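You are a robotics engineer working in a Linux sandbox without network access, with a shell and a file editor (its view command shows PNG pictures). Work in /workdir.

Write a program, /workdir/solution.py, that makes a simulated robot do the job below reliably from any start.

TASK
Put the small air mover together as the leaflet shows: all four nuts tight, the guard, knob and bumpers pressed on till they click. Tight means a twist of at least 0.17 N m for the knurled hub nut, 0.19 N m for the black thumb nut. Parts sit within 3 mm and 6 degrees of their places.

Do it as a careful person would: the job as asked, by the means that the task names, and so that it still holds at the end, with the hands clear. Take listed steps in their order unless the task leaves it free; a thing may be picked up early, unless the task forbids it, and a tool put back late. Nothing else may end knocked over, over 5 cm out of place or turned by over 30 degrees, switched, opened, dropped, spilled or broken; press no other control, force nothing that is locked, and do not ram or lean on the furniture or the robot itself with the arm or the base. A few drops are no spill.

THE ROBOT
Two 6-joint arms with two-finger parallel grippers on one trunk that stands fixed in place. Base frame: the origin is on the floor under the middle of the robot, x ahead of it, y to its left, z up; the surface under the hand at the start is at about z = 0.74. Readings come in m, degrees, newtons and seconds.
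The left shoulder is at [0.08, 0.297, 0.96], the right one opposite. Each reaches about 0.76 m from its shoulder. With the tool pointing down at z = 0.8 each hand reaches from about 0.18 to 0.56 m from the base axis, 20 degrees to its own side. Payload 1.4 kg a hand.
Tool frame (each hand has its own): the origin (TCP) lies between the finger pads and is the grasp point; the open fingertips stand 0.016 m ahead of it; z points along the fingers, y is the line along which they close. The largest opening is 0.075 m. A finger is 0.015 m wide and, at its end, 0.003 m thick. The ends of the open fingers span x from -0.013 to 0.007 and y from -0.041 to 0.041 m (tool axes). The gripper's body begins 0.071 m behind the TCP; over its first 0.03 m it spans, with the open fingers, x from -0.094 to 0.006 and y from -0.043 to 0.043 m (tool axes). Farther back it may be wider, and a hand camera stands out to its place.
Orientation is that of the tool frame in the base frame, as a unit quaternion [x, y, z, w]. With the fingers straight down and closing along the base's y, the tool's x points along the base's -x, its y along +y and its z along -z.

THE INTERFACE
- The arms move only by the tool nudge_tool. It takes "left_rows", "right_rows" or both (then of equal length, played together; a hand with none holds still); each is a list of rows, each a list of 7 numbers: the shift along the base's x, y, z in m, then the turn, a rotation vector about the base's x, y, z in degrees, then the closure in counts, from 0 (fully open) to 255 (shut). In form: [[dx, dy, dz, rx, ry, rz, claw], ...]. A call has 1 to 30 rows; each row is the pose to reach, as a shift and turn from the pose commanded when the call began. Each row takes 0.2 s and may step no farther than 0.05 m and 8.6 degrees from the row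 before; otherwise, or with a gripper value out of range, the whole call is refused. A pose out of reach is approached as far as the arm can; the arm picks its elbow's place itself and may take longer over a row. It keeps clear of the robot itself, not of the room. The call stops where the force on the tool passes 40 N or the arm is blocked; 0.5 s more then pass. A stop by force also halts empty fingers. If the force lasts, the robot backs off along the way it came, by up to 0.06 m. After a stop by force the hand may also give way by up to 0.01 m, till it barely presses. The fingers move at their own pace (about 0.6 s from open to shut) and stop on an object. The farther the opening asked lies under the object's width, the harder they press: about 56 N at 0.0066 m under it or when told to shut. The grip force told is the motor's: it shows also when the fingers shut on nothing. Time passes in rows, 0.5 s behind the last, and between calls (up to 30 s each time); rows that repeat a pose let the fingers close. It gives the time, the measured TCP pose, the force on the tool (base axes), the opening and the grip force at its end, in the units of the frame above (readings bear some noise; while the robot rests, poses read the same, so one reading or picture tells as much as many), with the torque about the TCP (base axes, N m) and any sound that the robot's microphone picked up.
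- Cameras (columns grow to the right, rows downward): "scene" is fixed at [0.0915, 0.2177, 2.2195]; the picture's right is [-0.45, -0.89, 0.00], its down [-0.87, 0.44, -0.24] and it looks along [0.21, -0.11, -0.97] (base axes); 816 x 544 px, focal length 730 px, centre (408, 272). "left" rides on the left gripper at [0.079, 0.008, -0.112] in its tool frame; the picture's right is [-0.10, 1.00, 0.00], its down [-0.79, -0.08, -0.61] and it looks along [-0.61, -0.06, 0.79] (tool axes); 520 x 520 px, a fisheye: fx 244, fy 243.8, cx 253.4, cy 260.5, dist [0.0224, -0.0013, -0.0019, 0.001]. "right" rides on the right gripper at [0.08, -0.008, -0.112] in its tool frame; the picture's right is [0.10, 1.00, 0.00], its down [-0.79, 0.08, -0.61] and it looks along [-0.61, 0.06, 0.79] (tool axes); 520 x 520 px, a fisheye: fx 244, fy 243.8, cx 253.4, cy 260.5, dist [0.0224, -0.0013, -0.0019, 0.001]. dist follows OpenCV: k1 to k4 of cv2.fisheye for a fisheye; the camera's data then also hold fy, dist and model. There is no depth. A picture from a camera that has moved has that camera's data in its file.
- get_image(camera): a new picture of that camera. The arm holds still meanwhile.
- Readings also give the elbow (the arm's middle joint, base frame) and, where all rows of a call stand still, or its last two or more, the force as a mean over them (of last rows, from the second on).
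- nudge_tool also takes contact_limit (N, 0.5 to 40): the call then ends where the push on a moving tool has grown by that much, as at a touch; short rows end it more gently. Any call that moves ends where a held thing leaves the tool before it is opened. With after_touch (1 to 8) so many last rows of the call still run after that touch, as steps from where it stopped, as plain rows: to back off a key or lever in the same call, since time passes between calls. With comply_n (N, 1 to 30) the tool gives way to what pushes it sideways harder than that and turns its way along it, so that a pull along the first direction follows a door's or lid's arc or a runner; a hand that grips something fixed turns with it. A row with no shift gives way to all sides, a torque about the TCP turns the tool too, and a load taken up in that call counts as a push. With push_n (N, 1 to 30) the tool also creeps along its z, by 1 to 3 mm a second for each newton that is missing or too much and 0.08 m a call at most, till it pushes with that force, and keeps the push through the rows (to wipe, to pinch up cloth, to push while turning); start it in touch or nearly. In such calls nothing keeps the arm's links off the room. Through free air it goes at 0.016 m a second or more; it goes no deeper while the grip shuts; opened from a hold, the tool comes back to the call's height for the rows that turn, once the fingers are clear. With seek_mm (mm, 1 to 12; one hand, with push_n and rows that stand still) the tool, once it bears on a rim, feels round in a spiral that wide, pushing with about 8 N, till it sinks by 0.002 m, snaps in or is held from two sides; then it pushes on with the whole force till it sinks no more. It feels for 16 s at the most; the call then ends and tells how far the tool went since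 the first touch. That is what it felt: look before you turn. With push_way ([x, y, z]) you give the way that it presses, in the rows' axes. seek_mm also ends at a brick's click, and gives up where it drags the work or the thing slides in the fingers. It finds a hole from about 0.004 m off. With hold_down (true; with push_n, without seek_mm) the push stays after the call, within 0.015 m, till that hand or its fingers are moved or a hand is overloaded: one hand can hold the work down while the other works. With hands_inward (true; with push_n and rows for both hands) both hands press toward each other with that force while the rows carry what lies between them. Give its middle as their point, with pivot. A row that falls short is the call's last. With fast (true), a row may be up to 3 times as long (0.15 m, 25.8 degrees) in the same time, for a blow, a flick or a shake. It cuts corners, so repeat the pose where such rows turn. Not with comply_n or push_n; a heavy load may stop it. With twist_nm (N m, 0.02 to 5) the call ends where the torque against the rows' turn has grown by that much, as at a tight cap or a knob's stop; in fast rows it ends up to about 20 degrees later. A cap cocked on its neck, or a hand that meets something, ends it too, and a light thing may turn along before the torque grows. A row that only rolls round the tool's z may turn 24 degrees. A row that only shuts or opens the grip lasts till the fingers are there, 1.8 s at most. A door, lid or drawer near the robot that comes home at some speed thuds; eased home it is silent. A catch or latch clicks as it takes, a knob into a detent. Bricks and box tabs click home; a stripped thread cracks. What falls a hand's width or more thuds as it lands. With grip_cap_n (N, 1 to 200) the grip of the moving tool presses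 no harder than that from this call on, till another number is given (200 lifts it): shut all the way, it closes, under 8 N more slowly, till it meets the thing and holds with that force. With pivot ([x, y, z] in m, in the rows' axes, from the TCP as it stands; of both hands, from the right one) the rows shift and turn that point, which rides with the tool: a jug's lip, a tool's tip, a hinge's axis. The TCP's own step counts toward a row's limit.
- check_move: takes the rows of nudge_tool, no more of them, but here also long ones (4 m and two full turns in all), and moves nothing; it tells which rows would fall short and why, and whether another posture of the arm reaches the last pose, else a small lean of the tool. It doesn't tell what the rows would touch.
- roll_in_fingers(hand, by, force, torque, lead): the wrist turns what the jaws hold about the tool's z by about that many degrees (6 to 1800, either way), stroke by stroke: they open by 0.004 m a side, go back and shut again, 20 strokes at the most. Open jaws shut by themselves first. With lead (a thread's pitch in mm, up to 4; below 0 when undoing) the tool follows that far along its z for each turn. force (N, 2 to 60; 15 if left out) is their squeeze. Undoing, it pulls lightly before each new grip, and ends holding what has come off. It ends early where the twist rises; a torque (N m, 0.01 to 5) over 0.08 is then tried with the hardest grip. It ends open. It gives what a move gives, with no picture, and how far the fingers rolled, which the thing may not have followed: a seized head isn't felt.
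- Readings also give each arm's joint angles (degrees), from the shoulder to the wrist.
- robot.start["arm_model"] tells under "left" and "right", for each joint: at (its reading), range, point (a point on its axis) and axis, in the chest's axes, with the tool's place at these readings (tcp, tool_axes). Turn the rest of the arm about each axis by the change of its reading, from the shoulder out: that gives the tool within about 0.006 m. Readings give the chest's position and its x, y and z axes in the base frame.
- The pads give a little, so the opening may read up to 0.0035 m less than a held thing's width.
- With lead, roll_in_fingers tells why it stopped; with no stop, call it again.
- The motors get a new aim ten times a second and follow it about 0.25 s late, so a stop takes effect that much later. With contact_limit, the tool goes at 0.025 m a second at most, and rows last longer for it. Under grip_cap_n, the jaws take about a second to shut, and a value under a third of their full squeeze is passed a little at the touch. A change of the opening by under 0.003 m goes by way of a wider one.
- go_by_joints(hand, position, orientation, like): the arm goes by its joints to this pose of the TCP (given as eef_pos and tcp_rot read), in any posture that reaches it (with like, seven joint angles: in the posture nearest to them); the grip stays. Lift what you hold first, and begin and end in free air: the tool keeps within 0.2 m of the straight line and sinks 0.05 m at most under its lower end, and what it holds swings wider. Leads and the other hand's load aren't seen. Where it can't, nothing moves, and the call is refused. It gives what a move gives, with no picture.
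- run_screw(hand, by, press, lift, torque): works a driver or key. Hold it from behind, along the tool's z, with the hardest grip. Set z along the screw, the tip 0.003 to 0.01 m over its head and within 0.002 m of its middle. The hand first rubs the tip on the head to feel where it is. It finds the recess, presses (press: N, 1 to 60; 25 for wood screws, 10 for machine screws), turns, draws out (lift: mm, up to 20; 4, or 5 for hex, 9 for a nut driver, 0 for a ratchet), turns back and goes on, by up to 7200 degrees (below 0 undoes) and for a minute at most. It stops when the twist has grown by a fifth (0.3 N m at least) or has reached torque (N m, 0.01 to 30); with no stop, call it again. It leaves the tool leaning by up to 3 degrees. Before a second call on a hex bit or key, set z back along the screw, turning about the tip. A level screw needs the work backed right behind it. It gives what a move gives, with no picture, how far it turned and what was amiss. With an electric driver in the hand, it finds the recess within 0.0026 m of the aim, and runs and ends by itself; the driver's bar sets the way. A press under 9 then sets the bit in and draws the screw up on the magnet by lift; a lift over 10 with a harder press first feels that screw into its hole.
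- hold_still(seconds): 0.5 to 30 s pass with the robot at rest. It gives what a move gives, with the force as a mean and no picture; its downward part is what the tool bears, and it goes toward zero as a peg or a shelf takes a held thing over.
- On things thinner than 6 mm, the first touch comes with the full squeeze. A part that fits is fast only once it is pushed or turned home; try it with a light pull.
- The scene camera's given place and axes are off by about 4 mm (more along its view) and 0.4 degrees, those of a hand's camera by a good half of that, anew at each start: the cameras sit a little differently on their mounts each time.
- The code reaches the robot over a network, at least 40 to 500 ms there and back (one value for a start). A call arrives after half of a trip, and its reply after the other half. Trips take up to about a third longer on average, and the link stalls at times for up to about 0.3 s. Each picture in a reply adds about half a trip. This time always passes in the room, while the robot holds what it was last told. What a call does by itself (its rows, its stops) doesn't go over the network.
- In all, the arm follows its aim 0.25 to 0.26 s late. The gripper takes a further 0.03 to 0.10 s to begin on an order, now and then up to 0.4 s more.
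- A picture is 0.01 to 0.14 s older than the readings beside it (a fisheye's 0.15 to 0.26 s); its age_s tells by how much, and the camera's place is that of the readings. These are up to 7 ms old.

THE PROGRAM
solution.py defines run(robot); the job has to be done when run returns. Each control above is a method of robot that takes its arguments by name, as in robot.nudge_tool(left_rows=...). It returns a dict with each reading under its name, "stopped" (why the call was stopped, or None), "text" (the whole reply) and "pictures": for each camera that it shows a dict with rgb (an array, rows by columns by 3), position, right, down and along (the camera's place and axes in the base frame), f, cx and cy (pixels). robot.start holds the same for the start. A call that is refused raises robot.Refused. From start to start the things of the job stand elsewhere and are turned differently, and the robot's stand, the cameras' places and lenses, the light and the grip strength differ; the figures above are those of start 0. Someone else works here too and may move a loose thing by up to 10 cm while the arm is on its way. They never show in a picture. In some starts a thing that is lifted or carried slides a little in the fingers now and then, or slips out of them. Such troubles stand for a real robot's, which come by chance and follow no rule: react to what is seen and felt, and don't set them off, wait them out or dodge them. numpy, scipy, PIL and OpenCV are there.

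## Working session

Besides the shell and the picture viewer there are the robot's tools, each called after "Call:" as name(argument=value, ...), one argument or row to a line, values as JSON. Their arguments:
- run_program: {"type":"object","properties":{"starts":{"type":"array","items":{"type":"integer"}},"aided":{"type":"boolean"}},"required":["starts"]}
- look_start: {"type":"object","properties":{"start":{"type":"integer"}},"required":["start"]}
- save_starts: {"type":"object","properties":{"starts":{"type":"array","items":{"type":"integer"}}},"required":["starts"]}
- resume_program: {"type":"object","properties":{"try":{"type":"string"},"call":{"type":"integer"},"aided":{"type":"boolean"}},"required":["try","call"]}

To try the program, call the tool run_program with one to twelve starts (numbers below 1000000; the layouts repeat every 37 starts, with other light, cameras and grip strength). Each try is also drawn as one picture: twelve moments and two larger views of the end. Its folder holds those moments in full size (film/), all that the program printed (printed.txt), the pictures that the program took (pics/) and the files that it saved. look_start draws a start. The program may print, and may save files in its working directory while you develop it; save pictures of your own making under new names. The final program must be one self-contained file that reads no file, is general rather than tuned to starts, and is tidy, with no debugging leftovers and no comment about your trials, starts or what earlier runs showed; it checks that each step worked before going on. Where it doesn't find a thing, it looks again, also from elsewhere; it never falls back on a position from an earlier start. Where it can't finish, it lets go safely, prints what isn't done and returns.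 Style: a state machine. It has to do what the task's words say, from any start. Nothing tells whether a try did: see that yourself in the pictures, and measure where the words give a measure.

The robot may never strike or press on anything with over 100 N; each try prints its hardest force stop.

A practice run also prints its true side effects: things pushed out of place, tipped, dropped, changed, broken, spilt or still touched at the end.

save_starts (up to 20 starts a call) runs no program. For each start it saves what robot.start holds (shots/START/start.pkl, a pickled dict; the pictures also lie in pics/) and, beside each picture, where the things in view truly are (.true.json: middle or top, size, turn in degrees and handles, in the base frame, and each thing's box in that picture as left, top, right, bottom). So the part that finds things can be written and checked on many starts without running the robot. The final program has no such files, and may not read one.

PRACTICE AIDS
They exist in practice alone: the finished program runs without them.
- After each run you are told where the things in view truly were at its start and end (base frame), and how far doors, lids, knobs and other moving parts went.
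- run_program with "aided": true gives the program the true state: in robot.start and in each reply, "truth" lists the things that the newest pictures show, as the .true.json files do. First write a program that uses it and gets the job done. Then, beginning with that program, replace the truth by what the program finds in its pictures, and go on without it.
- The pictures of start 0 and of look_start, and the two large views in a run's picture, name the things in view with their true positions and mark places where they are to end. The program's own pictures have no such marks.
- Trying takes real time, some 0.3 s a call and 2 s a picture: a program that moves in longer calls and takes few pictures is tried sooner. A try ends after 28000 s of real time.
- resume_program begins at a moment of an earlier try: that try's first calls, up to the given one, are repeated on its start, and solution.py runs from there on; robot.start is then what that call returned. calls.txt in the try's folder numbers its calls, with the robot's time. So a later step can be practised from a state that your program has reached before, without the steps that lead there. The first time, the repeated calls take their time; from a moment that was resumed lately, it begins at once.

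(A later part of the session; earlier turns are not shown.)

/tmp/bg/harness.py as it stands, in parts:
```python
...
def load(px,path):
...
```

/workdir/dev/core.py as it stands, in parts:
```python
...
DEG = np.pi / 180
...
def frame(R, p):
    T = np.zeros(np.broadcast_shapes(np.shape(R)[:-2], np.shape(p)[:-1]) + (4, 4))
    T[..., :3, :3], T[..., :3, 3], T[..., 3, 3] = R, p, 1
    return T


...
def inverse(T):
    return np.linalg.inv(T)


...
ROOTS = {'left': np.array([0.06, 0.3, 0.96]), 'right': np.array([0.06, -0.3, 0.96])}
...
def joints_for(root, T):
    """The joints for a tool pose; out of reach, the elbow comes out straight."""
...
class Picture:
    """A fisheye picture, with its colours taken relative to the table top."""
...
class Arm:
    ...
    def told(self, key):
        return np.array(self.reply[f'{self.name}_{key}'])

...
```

Call:
run_program(
  starts=[220,218,185,186,189,190,191,193,194,196,197,198],
  aided=false,
)

```text
start 220: the program ran to its end; ended at 1279 s after 763 calls; force stops 0; side effects: none; picture: runs/029_start220/film.png
truly, at the start (base frame, m): lower fan shell middle [0.404, -0.045, 0.792], turned -93.0 degrees; rubber motor mount middle [0.311, 0.375, 0.747], turned -32.0 degrees; rubber motor mount middle [0.222, 0.041, 0.747], turned 17.0 degrees; rubber motor mount middle [0.32, 0.332, 0.747], turned 178.0 degrees; fan motor middle [0.281, -0.273, 0.771], turned 152.0 degrees; white impeller middle [0.456, -0.266, 0.754], turned -9.0 degrees; green capacitor middle [0.268, -0.543, 0.763], turned 110.0 degrees; snout grille middle [0.535, -0.435, 0.784], turned -90.0 degrees; upper fan shell middle [0.52, 0.389, 0.771], turned 129.0 degrees; knurled hub nut middle [0.287, -0.413, 0.747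], turned -15.0 degrees; inlet guard middle [0.389, -0.426, 0.753], turned -90.0 degrees; yellow speed knob middle [0.287, 0.225, 0.749], turned 26.0 degrees; black thumb nut middle [0.453, 0.193, 0.748], turned 137.0 degrees; black thumb nut middle [0.274, 0.119, 0.748], turned -36.0 degrees; black thumb nut middle [0.245, -0.088, 0.748], turned -130.0 degrees; rubber bumper middle [0.323, 0.143, 0.749], turned -33.0 degrees
truly, at the end (base frame, m): lower fan shell middle [0.404, -0.044, 0.792], turned -92.0 degrees; fan motor middle [0.423, -0.031, 0.792], turned 147.0 degrees; white impeller middle [0.428, -0.022, 0.803], turned -51.0 degrees; green capacitor middle [0.312, -0.04, 0.779], turned 177.0 degrees; snout grille middle [0.478, -0.15, 0.786], turned -92.0 degrees; upper fan shell middle [0.418, -0.044, 0.815], turned -92.0 degrees; knurled hub nut middle [0.429, -0.022, 0.819], turned -46.0 degrees; inlet guard middle [0.428, -0.022, 0.853], turned -25.0 degrees; yellow speed knob middle [0.31, -0.088, 0.783], turned -92.0 degrees; black thumb nut middle [0.509, 0.04, 0.839], turned 116.0 degrees; black thumb nut middle [0.334, 0.016, 0.839], turned -51.0 degrees; black thumb nut middle [0.416, -0.123, 0.839], turned 154.0 degrees; rubber bumper middle [0.418, 0.05, 0.841], turned 60.0 degrees; rubber bumper middle [0.496, -0.049, 0.841], turned -86.0 degrees; rubber bumper middle [0.37, -0.067, 0.841], turned -53.0 degrees
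impeller, carry: the part has slipped from the fingers
hub nut, carry: the right arm was stopped on its way
The air mover is assembled.

start 218: the program ran to its end; ended at 1825 s after 977 calls; force stops 0; side effects: none; picture: runs/029_start218/film.png
truly, at the start (base frame, m): lower fan shell middle [0.576, -0.02, 0.792], turned -92.0 degrees; rubber motor mount middle [0.398, 0.338, 0.747], turned -88.0 degrees; rubber motor mount middle [0.515, 0.25, 0.747], turned -126.0 degrees; rubber motor mount middle [0.62, 0.132, 0.747], turned -97.0 degrees; fan motor middle [0.499, -0.215, 0.771], turned -69.0 degrees; white impeller middle [0.713, -0.253, 0.754], turned -101.0 degrees; green capacitor middle [0.527, -0.359, 0.763], turned 8.0 degrees; snout grille middle [0.685, -0.385, 0.784], turned -90.0 degrees; upper fan shell middle [0.676, 0.284, 0.771], turned -97.0 degrees; knurled hub nut middle [0.397, -0.153, 0.747], turned 126.0 degrees; inlet guard middle [0.602, -0.521, 0.753], turned 48.0 degrees; yellow speed knob middle [0.519, 0.359, 0.749], turned 41.0 degrees; black thumb nut middle [0.44, 0.298, 0.748], turned -1.0 degrees; black thumb nut middle [0.505, 0.494, 0.748], turned -39.0 degrees; black thumb nut middle [0.53, 0.183, 0.748], turned 11.0 degrees; rubber bumper middle [0.428, 0.05, 0.749], turned 21.0 degrees
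truly, at the end (base frame, m): lower fan shell middle [0.484, -0.003, 0.792], turned -45.0 degrees; fan motor middle [0.492, 0.038, 0.792], turned -45.0 degrees; white impeller middle [0.485, 0.03, 0.803], turned -59.0 degrees; green capacitor middle [0.418, -0.067, 0.779], turned 70.0 degrees; upper fan shell middle [0.494, 0.008, 0.815], turned -45.0 degrees; knurled hub nut middle [0.485, 0.03, 0.819], turned 135.0 degrees; inlet guard middle [0.484, 0.03, 0.853], turned 107.0 degrees; yellow speed knob middle [0.452, -0.101, 0.783], turned -45.0 degrees; black thumb nut middle [0.55, -0.048, 0.839], turned -105.0 degrees; black thumb nut middle [0.495, 0.132, 0.839], turned -121.0 degrees; black thumb nut middle [0.393, -0.013, 0.839], turned -83.0 degrees; rubber bumper middle [0.425, 0.072, 0.841], turned 6.0 degrees; rubber bumper middle [0.478, -0.043, 0.841], turned -106.0 degrees; rubber bumper middle [0.551, 0.061, 0.841], turned -34.0 degrees
nut, search: the nut is not to be found
The air mover is assembled.

start 185: the program ran to its end; ended at 1183 s after 709 calls; force stops 0; side effects: none; picture: runs/029_start185/film.png
truly, at the start (base frame, m): lower fan shell middle [0.451, 0.027, 0.792], turned -90.0 degrees; rubber motor mount middle [0.372, 0.235, 0.747], turned 97.0 degrees; rubber motor mount middle [0.33, 0.488, 0.747], turned 113.0 degrees; rubber motor mount middle [0.426, 0.234, 0.747], turned 141.0 degrees; fan motor middle [0.379, -0.174, 0.771], turned -73.0 degrees; white impeller middle [0.569, -0.191, 0.754], turned 30.0 degrees; green capacitor middle [0.732, -0.371, 0.763], turned 116.0 degrees; snout grille middle [0.585, -0.335, 0.784], turned -90.0 degrees; upper fan shell middle [0.572, 0.329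, 0.771], turned -85.0 degrees; knurled hub nut middle [0.319, -0.267, 0.747], turned 5.0 degrees; inlet guard middle [0.386, -0.419, 0.753], turned 92.0 degrees; yellow speed knob middle [0.619, 0.111, 0.749], turned 24.0 degrees; black thumb nut middle [0.417, 0.49, 0.748], turned -3.0 degrees; black thumb nut middle [0.362, 0.179, 0.748], turned -93.0 degrees; black thumb nut middle [0.297, 0.062, 0.748], turned -55.0 degrees; rubber bumper middle [0.328, 0.359, 0.749], turned 121.0 degrees
truly, at the end (base frame, m): lower fan shell middle [0.402, -0.018, 0.792], turned -72.0 degrees; fan motor middle [0.429, 0.013, 0.792], turned -73.0 degrees; white impeller middle [0.419, 0.01, 0.803], turned 61.0 degrees; green capacitor middle [0.314, -0.045, 0.779], turned 108.0 degrees; snout grille middle [0.508, -0.093, 0.786], turned -73.0 degrees; upper fan shell middle [0.418, -0.013, 0.815], turned -72.0 degrees; knurled hub nut middle [0.419, 0.01, 0.819], turned 19.0 degrees; inlet guard middle [0.419, 0.011, 0.853], turned 149.0 degrees; yellow speed knob middle [0.329, -0.091, 0.783], turned -73.0 degrees; black thumb nut middle [0.317, 0.015, 0.839], turned -134.0 degrees; black thumb nut middle [0.473, 0.097, 0.839], turned -126.0 degrees; black thumb nut middle [0.441, -0.089, 0.839], turned 146.0 degrees; rubber bumper middle [0.385, 0.076, 0.841], turned 38.0 degrees; rubber bumper middle [0.492, 0.008, 0.841], turned 9.0 degrees; rubber bumper middle [0.38, -0.051, 0.841], turned -134.0 degrees
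bumper, choose: no hand can take the part to its seat
The air mover is assembled.

start 186: the program ran to its end; ended at 1023 s after 595 calls; force stops 0; side effects: none; picture: runs/029_start186/film.png
truly, at the start (base frame, m): lower fan shell middle [0.385, -0.078, 0.792], turned -89.0 degrees; rubber motor mount middle [0.308, 0.101, 0.747], turned -76.0 degrees; rubber motor mount middle [0.271, 0.29, 0.747], turned -141.0 degrees; rubber motor mount middle [0.353, 0.097, 0.747], turned -170.0 degrees; fan motor middle [0.307, -0.321, 0.771], turned -140.0 degrees; white impeller middle [0.521, -0.322, 0.754], turned -103.0 degrees; green capacitor middle [0.352, -0.43, 0.763], turned 79.0 degrees; snout grille middle [0.535, -0.435, 0.784], turned -90.0 degrees; upper fan shell middle [0.476, 0.237, 0.771], turned -90.0 degrees; knurled hub nut middle [0.403, -0.288, 0.747], turned -176.0 degrees; inlet guard middle [0.392, -0.547, 0.753], turned -70.0 degrees; yellow speed knob middle [0.541, 0.059, 0.749], turned -60.0 degrees; black thumb nut middle [0.3, 0.181, 0.748], turned -179.0 degrees; black thumb nut middle [0.593, 0.074, 0.748], turned 66.0 degrees; black thumb nut middle [0.437, 0.084, 0.748], turned -37.0 degrees; rubber bumper middle [0.243, 0.154, 0.749], turned -41.0 degrees
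truly, at the end (base frame, m): lower fan shell middle [0.385, -0.078, 0.792], turned -89.0 degrees; fan motor middle [0.419, -0.055, 0.792], turned -90.0 degrees; white impeller middle [0.409, -0.056, 0.803], turned -79.0 degrees; green capacitor middle [0.294, -0.079, 0.779], turned 121.0 degrees; snout grille middle [0.465, -0.18, 0.786], turned -89.0 degrees; upper fan shell middle [0.401, -0.079, 0.815], turned -89.0 degrees; knurled hub nut middle [0.409, -0.055, 0.819], turned -178.0 degrees; inlet guard middle [0.392, -0.547, 0.753], turned -70.0 degrees; yellow speed knob middle [0.294, -0.127, 0.783], turned -89.0 degrees; black thumb nut middle [0.3, 0.181, 0.748], turned -179.0 degrees; black thumb nut middle [0.486, 0.012, 0.839], turned 41.0 degrees; black thumb nut middle [0.402, -0.157, 0.839], turned -20.0 degrees; rubber bumper middle [0.243, 0.154, 0.749], turned -41.0 degrees; rubber bumper middle [0.313, 0.335, 0.749], turned -119.0 degrees; rubber bumper middle [0.23, -0.046, 0.749], turned -119.0 degrees; air mover leaflet middle [0.768, -0.009, 0.873], turned -87.0 degrees
nut, screw: the shell has moved
nut, screw: the shell has moved
nut, screw: the shell has moved
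nut, screw: the shell has moved
nut, screw: the shell has moved
nut, screw: the shell has moved
nut, screw: the shell has moved
nut, screw: the shell has moved
nut, screw: the shell has moved
Not done: nut (not tight), nut, bumper, bumper, bumper, guard

start 189: the program ran to its end; ended at 1140 s after 699 calls; force stops 0; side effects: none; picture: runs/029_start189/film.png
truly, at the start (base frame, m): lower fan shell middle [0.401, -0.073, 0.792], turned -90.0 degrees; rubber motor mount middle [0.378, 0.286, 0.747], turned 150.0 degrees; rubber motor mount middle [0.307, 0.245, 0.747], turned -116.0 degrees; rubber motor mount middle [0.267, 0.267, 0.747], turned -102.0 degrees; fan motor middle [0.356, -0.27, 0.771], turned -94.0 degrees; white impeller middle [0.591, -0.276, 0.754], turned -88.0 degrees; green capacitor middle [0.34, -0.412, 0.763], turned -167.0 degrees; snout grille middle [0.535, -0.435, 0.784], turned -90.0 degrees; upper fan shell middle [0.581, 0.244, 0.771], turned -157.0 degrees; knurled hub nut middle [0.49, -0.319, 0.747], turned -119.0 degrees; inlet guard middle [0.463, -0.567, 0.753], turned 136.0 degrees; yellow speed knob middle [0.242, 0.019, 0.749], turned -49.0 degrees; black thumb nut middle [0.385, 0.169, 0.748], turned 119.0 degrees; black thumb nut middle [0.303, 0.367, 0.748], turned -140.0 degrees; black thumb nut middle [0.563, 0.04, 0.748], turned -166.0 degrees; rubber bumper middle [0.302, 0.073, 0.749], turned -6.0 degrees
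truly, at the end (base frame, m): lower fan shell middle [0.392, -0.029, 0.792], turned -74.0 degrees; fan motor middle [0.419, 0.002, 0.792], turned -75.0 degrees; white impeller middle [0.409, -0.001, 0.803], turned -49.0 degrees; green capacitor middle [0.304, -0.055, 0.779], turned -126.0 degrees; snout grille middle [0.496, -0.107, 0.786], turned -73.0 degrees; upper fan shell middle [0.407, -0.025, 0.815], turned -74.0 degrees; knurled hub nut middle [0.409, -0.001, 0.819], turned -105.0 degrees; inlet guard middle [0.41, -0.001, 0.853], turned -152.0 degrees; yellow speed knob middle [0.317, -0.101, 0.783], turned -74.0 degrees; black thumb nut middle [0.466, 0.084, 0.839], turned 103.0 degrees; black thumb nut middle [0.307, 0.005, 0.839], turned 109.0 degrees; black thumb nut middle [0.429, -0.101, 0.839], turned 175.0 degrees; rubber bumper middle [0.482, -0.006, 0.841], turned -83.0 degrees; rubber bumper middle [0.377, 0.065, 0.841], turned -92.0 degrees; rubber bumper middle [0.369, -0.061, 0.841], turned 162.0 degrees
The air mover is assembled.

start 190: the program ran to its end; ended at 1503 s after 721 calls; force stops 0; side effects: none; picture: runs/029_start190/film.png
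truly, at the start (base frame, m): lower fan shell middle [0.401, -0.023, 0.792], turned -90.0 degrees; rubber motor mount middle [0.467, 0.482, 0.747], turned -13.0 degrees; rubber motor mount middle [0.315, 0.123, 0.747], turned 64.0 degrees; rubber motor mount middle [0.357, 0.467, 0.747], turned -64.0 degrees; fan motor middle [0.327, -0.222, 0.771], turned -52.0 degrees; white impeller middle [0.537, -0.223, 0.754], turned -85.0 degrees; green capacitor middle [0.402, -0.501, 0.763], turned -47.0 degrees; snout grille middle [0.535, -0.385, 0.784], turned -90.0 degrees; upper fan shell middle [0.476, 0.287, 0.771], turned -90.0 degrees; knurled hub nut middle [0.253, -0.125, 0.747], turned -106.0 degrees; inlet guard middle [0.41, -0.401, 0.753], turned -95.0 degrees; yellow speed knob middle [0.304, 0.333, 0.749], turned -45.0 degrees; black thumb nut middle [0.416, 0.136, 0.748], turned 155.0 degrees; black thumb nut middle [0.588, 0.011, 0.748], turned 70.0 degrees; black thumb nut middle [0.582, 0.133, 0.748], turned -5.0 degrees; rubber bumper middle [0.383, 0.531, 0.749], turned 103.0 degrees
truly, at the end (base frame, m): lower fan shell middle [0.401, -0.022, 0.792], turned -90.0 degrees; fan motor middle [0.42, 0.009, 0.792], turned 29.0 degrees; white impeller middle [0.424, 0.0, 0.803], turned -71.0 degrees; green capacitor middle [0.309, -0.023, 0.779], turned -7.0 degrees; snout grille middle [0.48, -0.125, 0.786], turned -89.0 degrees; upper fan shell middle [0.415, -0.022, 0.815], turned -90.0 degrees; knurled hub nut middle [0.425, 0.0, 0.819], turned -103.0 degrees; inlet guard middle [0.424, 0.0, 0.853], turned -34.0 degrees; yellow speed knob middle [0.309, -0.07, 0.783], turned -89.0 degrees; black thumb nut middle [0.329, 0.035, 0.839], turned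 46.0 degrees; black thumb nut middle [0.416, -0.101, 0.839], turned 61.0 degrees; black thumb nut middle [0.503, 0.066, 0.839], turned -26.0 degrees; rubber bumper middle [0.368, -0.047, 0.841], turned -58.0 degrees; rubber bumper middle [0.411, 0.072, 0.841], turned -76.0 degrees; rubber bumper middle [0.493, -0.024, 0.841], turned 74.0 degrees
The air mover is assembled.

start 191: the program ran to its end; ended at 1196 s after 720 calls; force stops 0; side effects: none; picture: runs/029_start191/film.png
truly, at the start (base frame, m): lower fan shell middle [0.544, -0.032, 0.792], turned -93.0 degrees; rubber motor mount middle [0.526, 0.438, 0.747], turned -19.0 degrees; rubber motor mount middle [0.65, 0.466, 0.747], turned 143.0 degrees; rubber motor mount middle [0.465, 0.512, 0.747], turned -80.0 degrees; fan motor middle [0.484, -0.245, 0.771], turned 8.0 degrees; white impeller middle [0.645, -0.254, 0.754], turned -110.0 degrees; green capacitor middle [0.401, -0.387, 0.763], turned -18.0 degrees; snout grille middle [0.685, -0.385, 0.784], turned -90.0 degrees; upper fan shell middle [0.62, 0.28, 0.771], turned -86.0 degrees; knurled hub nut middle [0.462, -0.362, 0.747], turned -149.0 degrees; inlet guard middle [0.562, -0.486, 0.753], turned 81.0 degrees; yellow speed knob middle [0.388, 0.067, 0.749], turned 54.0 degrees; black thumb nut middle [0.41, 0.41, 0.748], turned -56.0 degrees; black thumb nut middle [0.598, 0.124, 0.748], turned 30.0 degrees; black thumb nut middle [0.44, 0.137, 0.748], turned -113.0 degrees; rubber bumper middle [0.395, 0.281, 0.749], turned -163.0 degrees
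truly, at the end (base frame, m): lower fan shell middle [0.475, -0.071, 0.792], turned -49.0 degrees; fan motor middle [0.469, -0.035, 0.792], turned 70.0 degrees; white impeller middle [0.479, -0.038, 0.803], turned -56.0 degrees; green capacitor middle [0.405, -0.13, 0.779], turned 38.0 degrees; upper fan shell middle [0.487, -0.061, 0.815], turned -49.0 degrees; knurled hub nut middle [0.479, -0.038, 0.819], turned -134.0 degrees; inlet guard middle [0.479, -0.038, 0.853], turned 131.0 degrees; yellow speed knob middle [0.436, -0.167, 0.783], turned -49.0 degrees; black thumb nut middle [0.383, -0.074, 0.839], turned -169.0 degrees; black thumb nut middle [0.538, -0.121, 0.839], turned -51.0 degrees; black thumb nut middle [0.495, 0.062, 0.839], turned -147.0 degrees; rubber bumper middle [0.547, -0.012, 0.841], turned -158.0 degrees; rubber bumper middle [0.467, -0.11, 0.841], turned -149.0 degrees; rubber bumper middle [0.422, 0.008, 0.841], turned -119.0 degrees
The air mover is assembled.

start 193: the program ran to its end; ended at 1350 s after 894 calls; force stops 0; side effects: none; picture: runs/029_start193/film.png
truly, at the start (base frame, m): lower fan shell middle [0.501, -0.123, 0.792], turned -90.0 degrees; rubber motor mount middle [0.566, 0.165, 0.747], turned -114.0 degrees; rubber motor mount middle [0.406, 0.204, 0.747], turned 12.0 degrees; rubber motor mount middle [0.411, 0.38, 0.747], turned -118.0 degrees; fan motor middle [0.465, -0.353, 0.771], turned -50.0 degrees; white impeller middle [0.632, -0.328, 0.754], turned 92.0 degrees; green capacitor middle [0.754, -0.434, 0.763], turned 176.0 degrees; snout grille middle [0.635, -0.485, 0.784], turned -90.0 degrees; upper fan shell middle [0.647, 0.327, 0.771], turned 91.0 degrees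; knurled hub nut middle [0.349, -0.275, 0.747], turned 154.0 degrees; inlet guard middle [0.492, -0.515, 0.753], turned 51.0 degrees; yellow speed knob middle [0.346, -0.098, 0.749], turned 12.0 degrees; black thumb nut middle [0.502, 0.234, 0.748], turned 136.0 degrees; black thumb nut middle [0.675, 0.155, 0.748], turned 171.0 degrees; black thumb nut middle [0.581, 0.035, 0.748], turned -132.0 degrees; rubber bumper middle [0.381, 0.027, 0.749], turned -48.0 degrees
truly, at the end (base frame, m): lower fan shell middle [0.437, -0.036, 0.792], turned -47.0 degrees; white impeller middle [0.44, -0.003, 0.803], turned 150.0 degrees; green capacitor middle [0.37, -0.099, 0.779], turned -163.0 degrees; snout grille middle [0.565, -0.058, 0.786], turned -47.0 degrees; upper fan shell middle [0.448, -0.026, 0.815], turned -47.0 degrees; knurled hub nut middle [0.439, -0.003, 0.819], turned 127.0 degrees; inlet guard middle [0.439, -0.003, 0.853], turned 119.0 degrees; yellow speed knob middle [0.403, -0.133, 0.783], turned -46.0 degrees; black thumb nut middle [0.451, 0.099, 0.839], turned 116.0 degrees; black thumb nut middle [0.346, -0.043, 0.839], turned 44.0 degrees; black thumb nut middle [0.503, -0.083, 0.839], turned -92.0 degrees; rubber bumper middle [0.506, 0.025, 0.841], turned 66.0 degrees; rubber bumper middle [0.38, 0.04, 0.841], turned -11.0 degrees; rubber bumper middle [0.43, -0.076, 0.841], turned 19.0 degrees
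nut, insert: the part does not go home on its seat
The air mover is assembled.

start 194: the program ran to its end; ended at 1225 s after 746 calls; force stops 0; side effects: none; picture: runs/029_start194/film.png
truly, at the start (base frame, m): lower fan shell middle [0.478, -0.022, 0.792], turned -90.0 degrees; rubber motor mount middle [0.344, 0.374, 0.747], turned -18.0 degrees; rubber motor mount middle [0.416, 0.131, 0.747], turned 55.0 degrees; rubber motor mount middle [0.36, 0.53, 0.747], turned 110.0 degrees; fan motor middle [0.47, -0.215, 0.771], turned 104.0 degrees; white impeller middle [0.648, -0.257, 0.754], turned -82.0 degrees; green capacitor middle [0.577, -0.425, 0.763], turned 43.0 degrees; snout grille middle [0.635, -0.385, 0.784], turned -90.0 degrees; upper fan shell middle [0.643, 0.343, 0.771], turned -86.0 degrees; knurled hub nut middle [0.528, -0.325, 0.747], turned 96.0 degrees; inlet guard middle [0.419, -0.459, 0.753], turned -122.0 degrees; yellow speed knob middle [0.707, 0.117, 0.749], turned -86.0 degrees; black thumb nut middle [0.46, 0.556, 0.748], turned -139.0 degrees; black thumb nut middle [0.535, 0.164, 0.748], turned -64.0 degrees; black thumb nut middle [0.63, 0.072, 0.748], turned -12.0 degrees; rubber bumper middle [0.389, 0.179, 0.749], turned 78.0 degrees
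truly, at the end (base frame, m): lower fan shell middle [0.436, -0.023, 0.792], turned -60.0 degrees; fan motor middle [0.446, -0.002, 0.792], turned 179.0 degrees; white impeller middle [0.446, 0.009, 0.803], turned -37.0 degrees; green capacitor middle [0.357, -0.069, 0.779], turned 145.0 degrees; snout grille middle [0.557, -0.073, 0.786], turned -60.0 degrees; upper fan shell middle [0.45, -0.014, 0.815], turned -60.0 degrees; knurled hub nut middle [0.446, 0.009, 0.819], turned 144.0 degrees; inlet guard middle [0.446, 0.01, 0.853], turned -60.0 degrees; yellow speed knob middle [0.381, -0.11, 0.783], turned -59.0 degrees; black thumb nut middle [0.345, -0.009, 0.839], turned 112.0 degrees; black thumb nut middle [0.489, -0.083, 0.839], turned -47.0 degrees; rubber bumper middle [0.518, 0.023, 0.841], turned 84.0 degrees; rubber bumper middle [0.399, 0.065, 0.841], turned -165.0 degrees; rubber bumper middle [0.421, -0.059, 0.841], turned 76.0 degrees
The air mover is assembled.

start 196: the program ran to its end; ended at 1153 s after 709 calls; force stops 0; side effects: none; picture: runs/029_start196/film.png
truly, at the start (base frame, m): lower fan shell middle [0.421, -0.086, 0.792], turned -87.0 degrees; rubber motor mount middle [0.385, 0.353, 0.747], turned -44.0 degrees; rubber motor mount middle [0.243, 0.414, 0.747], turned -84.0 degrees; rubber motor mount middle [0.479, 0.094, 0.747], turned 65.0 degrees; fan motor middle [0.355, -0.283, 0.771], turned 76.0 degrees; white impeller middle [0.518, -0.302, 0.754], turned 84.0 degrees; green capacitor middle [0.251, -0.415, 0.763], turned -12.0 degrees; snout grille middle [0.535, -0.435, 0.784], turned -90.0 degrees; upper fan shell middle [0.661, 0.313, 0.771], turned 95.0 degrees; knurled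 hub nut middle [0.409, -0.407, 0.747], turned 136.0 degrees; inlet guard middle [0.365, -0.552, 0.753], turned 53.0 degrees; yellow speed knob middle [0.289, 0.359, 0.749], turned 1.0 degrees; black thumb nut middle [0.486, 0.183, 0.748], turned -95.0 degrees; black thumb nut middle [0.287, 0.075, 0.748], turned 82.0 degrees; black thumb nut middle [0.249, -0.069, 0.748], turned -179.0 degrees; rubber bumper middle [0.426, 0.415, 0.749], turned -83.0 degrees
truly, at the end (base frame, m): lower fan shell middle [0.393, -0.048, 0.792], turned -86.0 degrees; fan motor middle [0.41, -0.033, 0.792], turned 153.0 degrees; white impeller middle [0.415, -0.024, 0.803], turned 112.0 degrees; green capacitor middle [0.301, -0.054, 0.779], turned 62.0 degrees; snout grille middle [0.478, -0.146, 0.786], turned -86.0 degrees; upper fan shell middle [0.408, -0.048, 0.815], turned -86.0 degrees; knurled hub nut middle [0.415, -0.024, 0.819], turned 168.0 degrees; inlet guard middle [0.415, -0.025, 0.853], turned 132.0 degrees; yellow speed knob middle [0.304, -0.102, 0.783], turned -85.0 degrees; black thumb nut middle [0.489, 0.047, 0.839], turned -120.0 degrees; black thumb nut middle [0.317, 0.004, 0.839], turned 22.0 degrees; black thumb nut middle [0.413, -0.126, 0.839], turned 130.0 degrees; rubber bumper middle [0.363, -0.075, 0.841], turned 131.0 degrees; rubber bumper middle [0.398, 0.046, 0.841], turned 175.0 degrees; rubber bumper middle [0.486, -0.045, 0.841], turned 34.0 degrees
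The air mover is assembled.

start 197: the program ran to its end; ended at 1348 s after 877 calls; force stops 0; side effects: none; picture: runs/029_start197/film.png
truly, at the start (base frame, m): lower fan shell middle [0.589, -0.16, 0.792], turned 72.0 degrees; rubber motor mount middle [0.431, 0.219, 0.747], turned -163.0 degrees; rubber motor mount middle [0.481, 0.2, 0.747], turned 26.0 degrees; rubber motor mount middle [0.486, 0.094, 0.747], turned -89.0 degrees; fan motor middle [0.469, -0.398, 0.771], turned 0.0 degrees; white impeller middle [0.651, -0.41, 0.754], turned -23.0 degrees; green capacitor middle [0.399, -0.313, 0.763], turned 67.0 degrees; snout grille middle [0.685, -0.535, 0.784], turned -90.0 degrees; upper fan shell middle [0.726, 0.192, 0.771], turned 17.0 degrees; knurled hub nut middle [0.421, -0.578, 0.747], turned 110.0 degrees; inlet guard middle [0.565, -0.592, 0.753], turned 60.0 degrees; yellow speed knob middle [0.415, -0.224, 0.749], turned 93.0 degrees; black thumb nut middle [0.401, 0.096, 0.748], turned 16.0 degrees; black thumb nut middle [0.539, 0.274, 0.748], turned 75.0 degrees; black thumb nut middle [0.379, -0.119, 0.748], turned -69.0 degrees; rubber bumper middle [0.604, 0.03, 0.749], turned 25.0 degrees
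truly, at the end (base frame, m): lower fan shell middle [0.469, -0.113, 0.792], turned -31.0 degrees; white impeller middle [0.462, -0.081, 0.803], turned 3.0 degrees; green capacitor middle [0.421, -0.192, 0.779], turned 135.0 degrees; upper fan shell middle [0.476, -0.1, 0.815], turned -31.0 degrees; inlet guard middle [0.461, -0.081, 0.853], turned 118.0 degrees; yellow speed knob middle [0.463, -0.217, 0.783], turned -30.0 degrees; black thumb nut middle [0.545, -0.141, 0.839], turned -42.0 degrees; black thumb nut middle [0.445, 0.02, 0.839], turned 15.0 degrees; black thumb nut middle [0.383, -0.146, 0.839], turned -88.0 degrees; rubber bumper middle [0.518, -0.035, 0.841], turned 13.0 degrees; rubber bumper middle [0.473, -0.153, 0.841], turned 92.0 degrees; rubber bumper middle [0.393, -0.055, 0.841], turned 173.0 degrees
The air mover is assembled.

start 198: the program ran to its end; ended at 1505 s after 845 calls; force stops 0; side effects: none; picture: runs/029_start198/film.png
truly, at the start (base frame, m): lower fan shell middle [0.482, -0.138, 0.792], turned -89.0 degrees; rubber motor mount middle [0.438, 0.041, 0.747], turned 60.0 degrees; rubber motor mount middle [0.383, 0.295, 0.747], turned 87.0 degrees; fan motor middle [0.409, -0.335, 0.771], turned -20.0 degrees; white impeller middle [0.639, -0.37, 0.754], turned -81.0 degrees; green capacitor middle [0.565, -0.56, 0.763], turned 161.0 degrees; snout grille middle [0.635, -0.485, 0.784], turned -90.0 degrees; upper fan shell middle [0.576, 0.187, 0.771], turned -90.0 degrees; knurled hub nut middle [0.4, -0.446, 0.747], turned -121.0 degrees; inlet guard middle [0.495, -0.472, 0.753], turned -90.0 degrees; yellow speed knob middle [0.422, 0.172, 0.749], turned -66.0 degrees; black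 thumb nut middle [0.434, 0.234, 0.748], turned 99.0 degrees; black thumb nut middle [0.41, 0.349, 0.748], turned 56.0 degrees; black thumb nut middle [0.669, -0.033, 0.748], turned 6.0 degrees; rubber bumper middle [0.381, 0.04, 0.749], turned -69.0 degrees; rubber bumper middle [0.542, 0.044, 0.749], turned -60.0 degrees
truly, at the end (base frame, m): lower fan shell middle [0.448, -0.16, 0.792], turned -33.0 degrees; white impeller middle [0.442, -0.128, 0.803], turned -46.0 degrees; green capacitor middle [0.399, -0.237, 0.779], turned -127.0 degrees; snout grille middle [0.578, -0.151, 0.786], turned -33.0 degrees; upper fan shell middle [0.456, -0.148, 0.815], turned -33.0 degrees; inlet guard middle [0.442, -0.129, 0.853], turned -49.0 degrees; yellow speed knob middle [0.439, -0.263, 0.783], turned -34.0 degrees; black thumb nut middle [0.43, -0.027, 0.839], turned -27.0 degrees; black thumb nut middle [0.361, -0.19, 0.839], turned -43.0 degrees; black thumb nut middle [0.523, -0.191, 0.839], turned -46.0 degrees; rubber bumper middle [0.375, -0.1, 0.841], turned -7.0 degrees; rubber bumper middle [0.501, -0.085, 0.841], turned -73.0 degrees; rubber bumper middle [0.451, -0.201, 0.841], turned 105.0 degrees
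grille, insert: the part does not go home on its seat
grille, insert: the part does not go home on its seat
The air mover is assembled.
```

```bash
cd /workdir; tail -75 runs/029_start186/calls.txt | cut -c1-200; ls runs/029_start186 runs/029_start186/pics | tail -30; wc -l tmp/dry_c.txt; grep -v 'cpu[0-9]*  $' tmp/dry_c.txt | cut -c1-250
```

```text
521 924.4 s nudge_tool
522 927.1 s nudge_tool
523 927.4 s get_image
524 928.8 s nudge_tool
525 930.8 s nudge_tool
526 933.5 s nudge_tool
527 934.5 s nudge_tool
528 937.3 s nudge_tool
529 939.2 s nudge_tool
530 942.1 s nudge_tool
531 943.2 s nudge_tool
532 946.0 s nudge_tool
533 948.0 s nudge_tool
534 951.4 s nudge_tool
535 952.5 s nudge_tool
536 955.1 s nudge_tool
537 955.4 s get_image
538 957.0 s nudge_tool
539 958.1 s nudge_tool
540 960.1 s nudge_tool
541 960.4 s get_image
542 961.7 s nudge_tool
543 966.9 s nudge_tool
544 967.2 s get_image
545 968.5 s nudge_tool
546 969.6 s nudge_tool
547 970.8 s nudge_tool
548 971.1 s get_image
549 972.6 s nudge_tool
550 973.7 s nudge_tool
551 973.9 s get_image
552 975.2 s nudge_tool
553 976.4 s nudge_tool
554 977.6 s nudge_tool
555 977.8 s get_image
556 979.3 s nudge_tool
557 980.3 s nudge_tool
558 980.6 s get_image
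559 981.9 s nudge_tool
560 983.1 s nudge_tool
561 984.3 s nudge_tool
562 984.5 s get_image
563 986.0 s nudge_tool
564 987.6 s nudge_tool
565 987.9 s get_image
566 989.2 s nudge_tool
567 990.3 s nudge_tool
568 991.5 s nudge_tool
569 991.8 s get_image
570 993.3 s nudge_tool
571 994.3 s nudge_tool
572 994.5 s get_image
573 997.0 s nudge_tool
574 998.7 s nudge_tool
575 999.9 s nudge_tool
576 1000.1 s get_image
577 1001.6 s nudge_tool
578 1003.4 s nudge_tool
579 1003.6 s get_image
580 1006.1 s nudge_tool
581 1007.3 s nudge_tool
582 1008.5 s nudge_tool
583 1008.8 s get_image
584 1010.3 s nudge_tool
585 1011.9 s nudge_tool
586 1012.2 s get_image
587 1014.7 s nudge_tool
588 1015.8 s nudge_tool
589 1017.0 s nudge_tool
590 1017.3 s get_image
591 1018.8 s nudge_tool
592 1020.0 s nudge_tool
593 1020.3 s get_image
594 1021.6 s nudge_tool
595 1022.6 s nudge_tool
599_right.json
599_right.png
603_right.json
603_right.png
606_right.json
606_right.png
610_right.json
610_right.png
613_right.json
613_right.png
617_right.json
617_right.png
620_right.json
620_right.png
624_right.json
624_right.png
627_right.json
627_right.png
632_right.json
632_right.png
635_right.json
635_right.png
639_right.json
639_right.png
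642_right.json
642_right.png
646_right.json
646_right.png
649_right.json
649_right.png
111 tmp/dry_c.txt
OK   (12, 3, 3) cpu11  SHORT [-11.71  77.5   16.52  54.98 -18.62 -25.24] x1; upper, reach: the left arm was stopped on its way x1;    SHORT [-11.71  80.    13.76  58.72 -18.62 -25.24] x1
```

View /workdir/runs/029_start186/film.png

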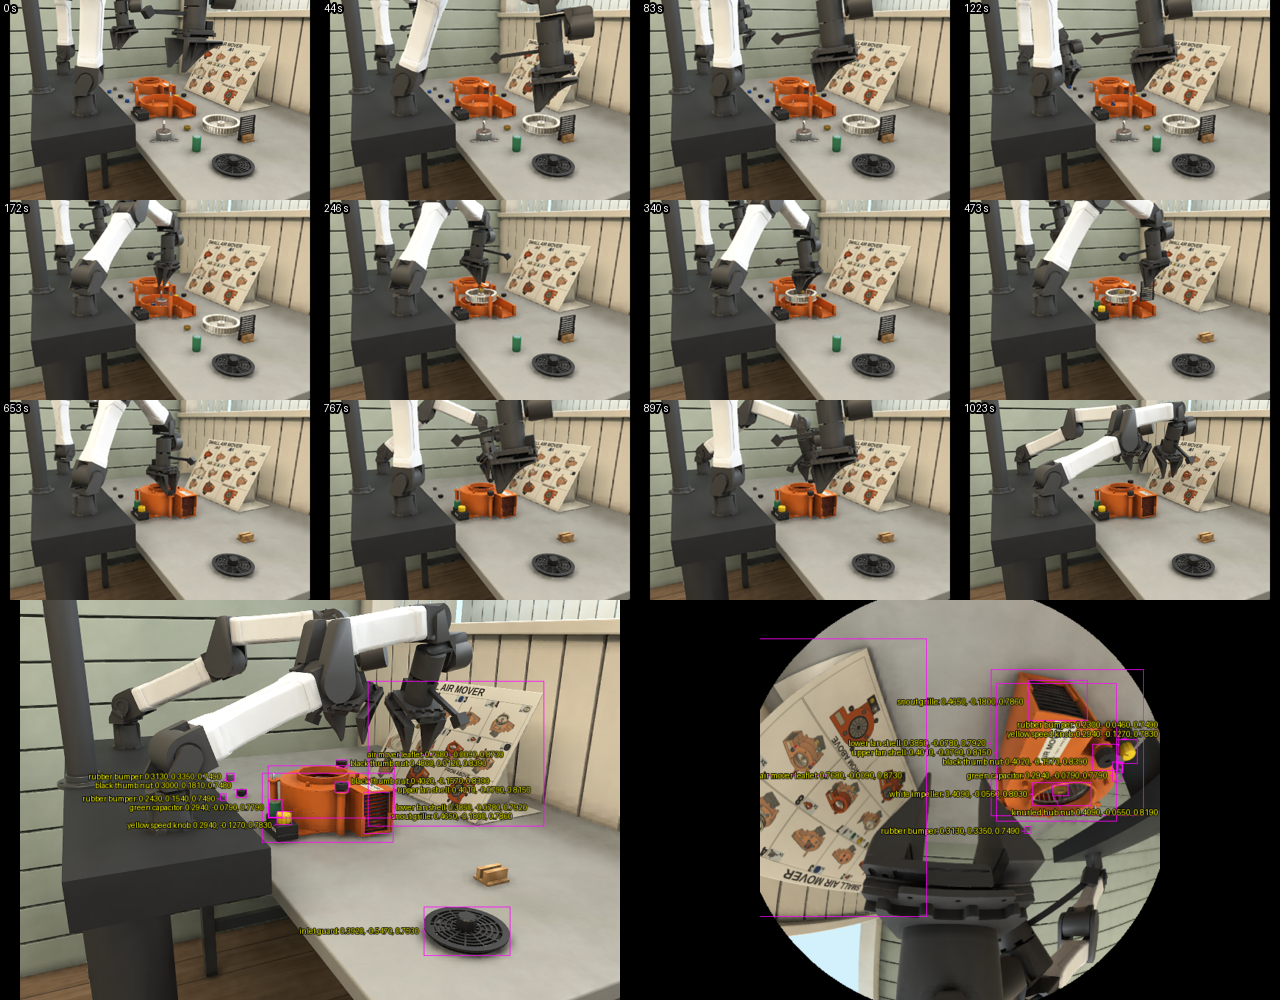

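```bash
cd /workdir/dev; cat > t62.py <<'E'
from harness import *
from core import *
import glob
d=sys.argv[1];lo,hi=int(sys.argv[2]),int(sys.argv[3])
S=pickle.load(open('/workdir/shots/3/start.pkl','rb'))
M={h:inverse(frame(Rotation.from_quat(S[h+'_tcp_rot']).as_matrix(),S[h+'_eef_pos']))@Picture(S['pictures'][h]).told for h in ROOTS}
calls=[l.split() for l in open(f'/workdir/runs/{d}/calls.txt') if 'get_image' in l]
fs=[f for f in sorted(glob.glob(f'/workdir/runs/{d}/pics/*.json'),key=lambda f:int(os.path.basename(f).split('_')[0])) if not os.path.basename(f).startswith('000')]
print(len(calls),len(fs))
for c,f in list(zip(calls[::-1],fs[::-1]))[::-1]:
    if not lo<=int(c[0])<=hi: continue
    j=json.load(open(f));h=f.split('_')[-1][:-5]
    if 'position' not in j: print(j);break
    j['rgb']=np.zeros((520,520,3));T=Picture(j).told@inverse(M[h])
    print(c[:2],os.path.basename(f),(T[:3,3]*1e3).round(),(joints_for(ROOTS[h],T)/DEG).round())
E
python t62.py 029_start186 430 600
```

```text
141 141
['432', '749.2'] 482_left.json [484.  22. 851.] [-33.  43.  76.  36.  -2.  -1.]
['436', '753.7'] 486_left.json [483.  23. 879.] [-32.  41.  73.  41.  -3.  -1.]
['438', '758.0'] 488_left.json [486.  18. 886.] [-38.  60.  35.  78.  26.  66.]
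['440', '760.5'] 490_left.json [488.  15. 859.] [-38.  60.  42.  71.  26.  66.]
['454', '788.2'] 505_left.json [488.  18. 858.] [-38.  60.  42.  71.  27.  65.]
['468', '815.7'] 520_left.json [487.  17. 856.] [-38.  60.  42.  71.  27.  66.]
['481', '842.1'] 533_left.json [485.  16. 854.] [-38.  60.  44.  70.  27.  66.]
['495', '869.8'] 548_left.json [487.  15. 855.] [-38.  60.  43.  70.  27.  66.]
['509', '897.8'] 563_left.json [486.  17. 852.] [-38.  60.  43.  70.  27.  66.]
['523', '927.4'] 577_left.json [488.  16. 852.] [-38.  60.  44.  69.  27.  66.]
['537', '955.4'] 592_left.json [500.  12. 860.] [-38.  61.  40.  70.  29.  66.]
['541', '960.4'] 596_left.json [504.  12. 899.] [-38.  70.  14.  87.  29.  66.]
['544', '967.2'] 599_right.json [516. -93. 910.] [20. 52. 45. 74. 28. 68.]
['548', '971.1'] 603_right.json [515. -93. 910.] [20. 52. 45. 74. 28. 68.]
['551', '973.9'] 606_right.json [518. -82. 905.] [21. 53. 45. 73. 29. 68.]
['555', '977.8'] 610_right.json [517. -83. 905.] [20. 53. 45. 73. 29. 68.]
['558', '980.6'] 613_right.json [517. -82. 905.] [21. 53. 45. 72. 29. 68.]
['562', '984.5'] 617_right.json [518. -82. 906.] [20. 53. 45. 73. 29. 68.]
['565', '987.9'] 620_right.json [517. -82. 904.] [20. 53. 45. 72. 29. 68.]
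['569', '991.8'] 624_right.json [517. -82. 904.] [20. 53. 45. 72. 29. 68.]
['572', '994.5'] 627_right.json [517. -82. 904.] [20. 53. 45. 72. 29. 68.]
['576', '1000.1'] 632_right.json [ 525. -124.  912.] [16. 54. 42. 78. 28. 70.]
['579', '1003.6'] 635_right.json [514. -87. 898.] [20. 54. 44. 74. 29. 69.]
['583', '1008.8'] 639_right.json [ 526. -128.  907.] [16. 56. 39. 80. 27. 70.]
['586', '1012.2'] 642_right.json [519. -92. 903.] [20. 56. 39. 78. 28. 70.]
['590', '1017.3'] 646_right.json [ 549. -140.  905.] [14. 62. 27. 83. 26. 71.]
['593', '1020.3'] 649_right.json [ 567. -151.  910.] [13. 63. 24. 82. 25. 71.]
```

```bash
cd /workdir; grep -h -i 'short\|out of reach\|keeps clear\|blocked' runs/0*/out.txt | sed 's/.*g[0-9.]*\/[0-9]* //' | sed 's/[0-9.]\+/N/g' | cut -c1-330 | sort | uniq -c | sort -rn | head -20; echo; grep -h STOP runs/028*/out.txt | sed 's/.*STOP//' | sed 's/[0-9.]\+/N/g' | cut -c1-400 | sort | uniq -c | sort -rn | head
```

```text
     50  stopped in row N (right hand): the torque grew by the amount asked; the commanded pose is now the measured one stopped in row N (right hand): the torque grew by the amount asked; the commanded pose is now the measured one
     46  stopped in row N (left hand): the torque grew by the amount asked; the commanded pose is now the measured one stopped in row N (left hand): the torque grew by the amount asked; the commanded pose is now the measured one
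      3  stopped in row N (right hand): the force on the tool passed its limit at N N (the readings are from after the stop); the commanded pose is now the measured one stopped in row N (right hand): the force on the tool passed its limit at N N (the readings are from after the stop); the commanded pose is now the measured one
      1  stopped in row N (left hand): the force on the tool passed its limit at N N (the readings are from after the stop); the commanded pose is now the measured one stopped in row N (left hand): the force on the tool passed its limit at N N (the readings are from after the stop); the commanded pose is now the measured one
```

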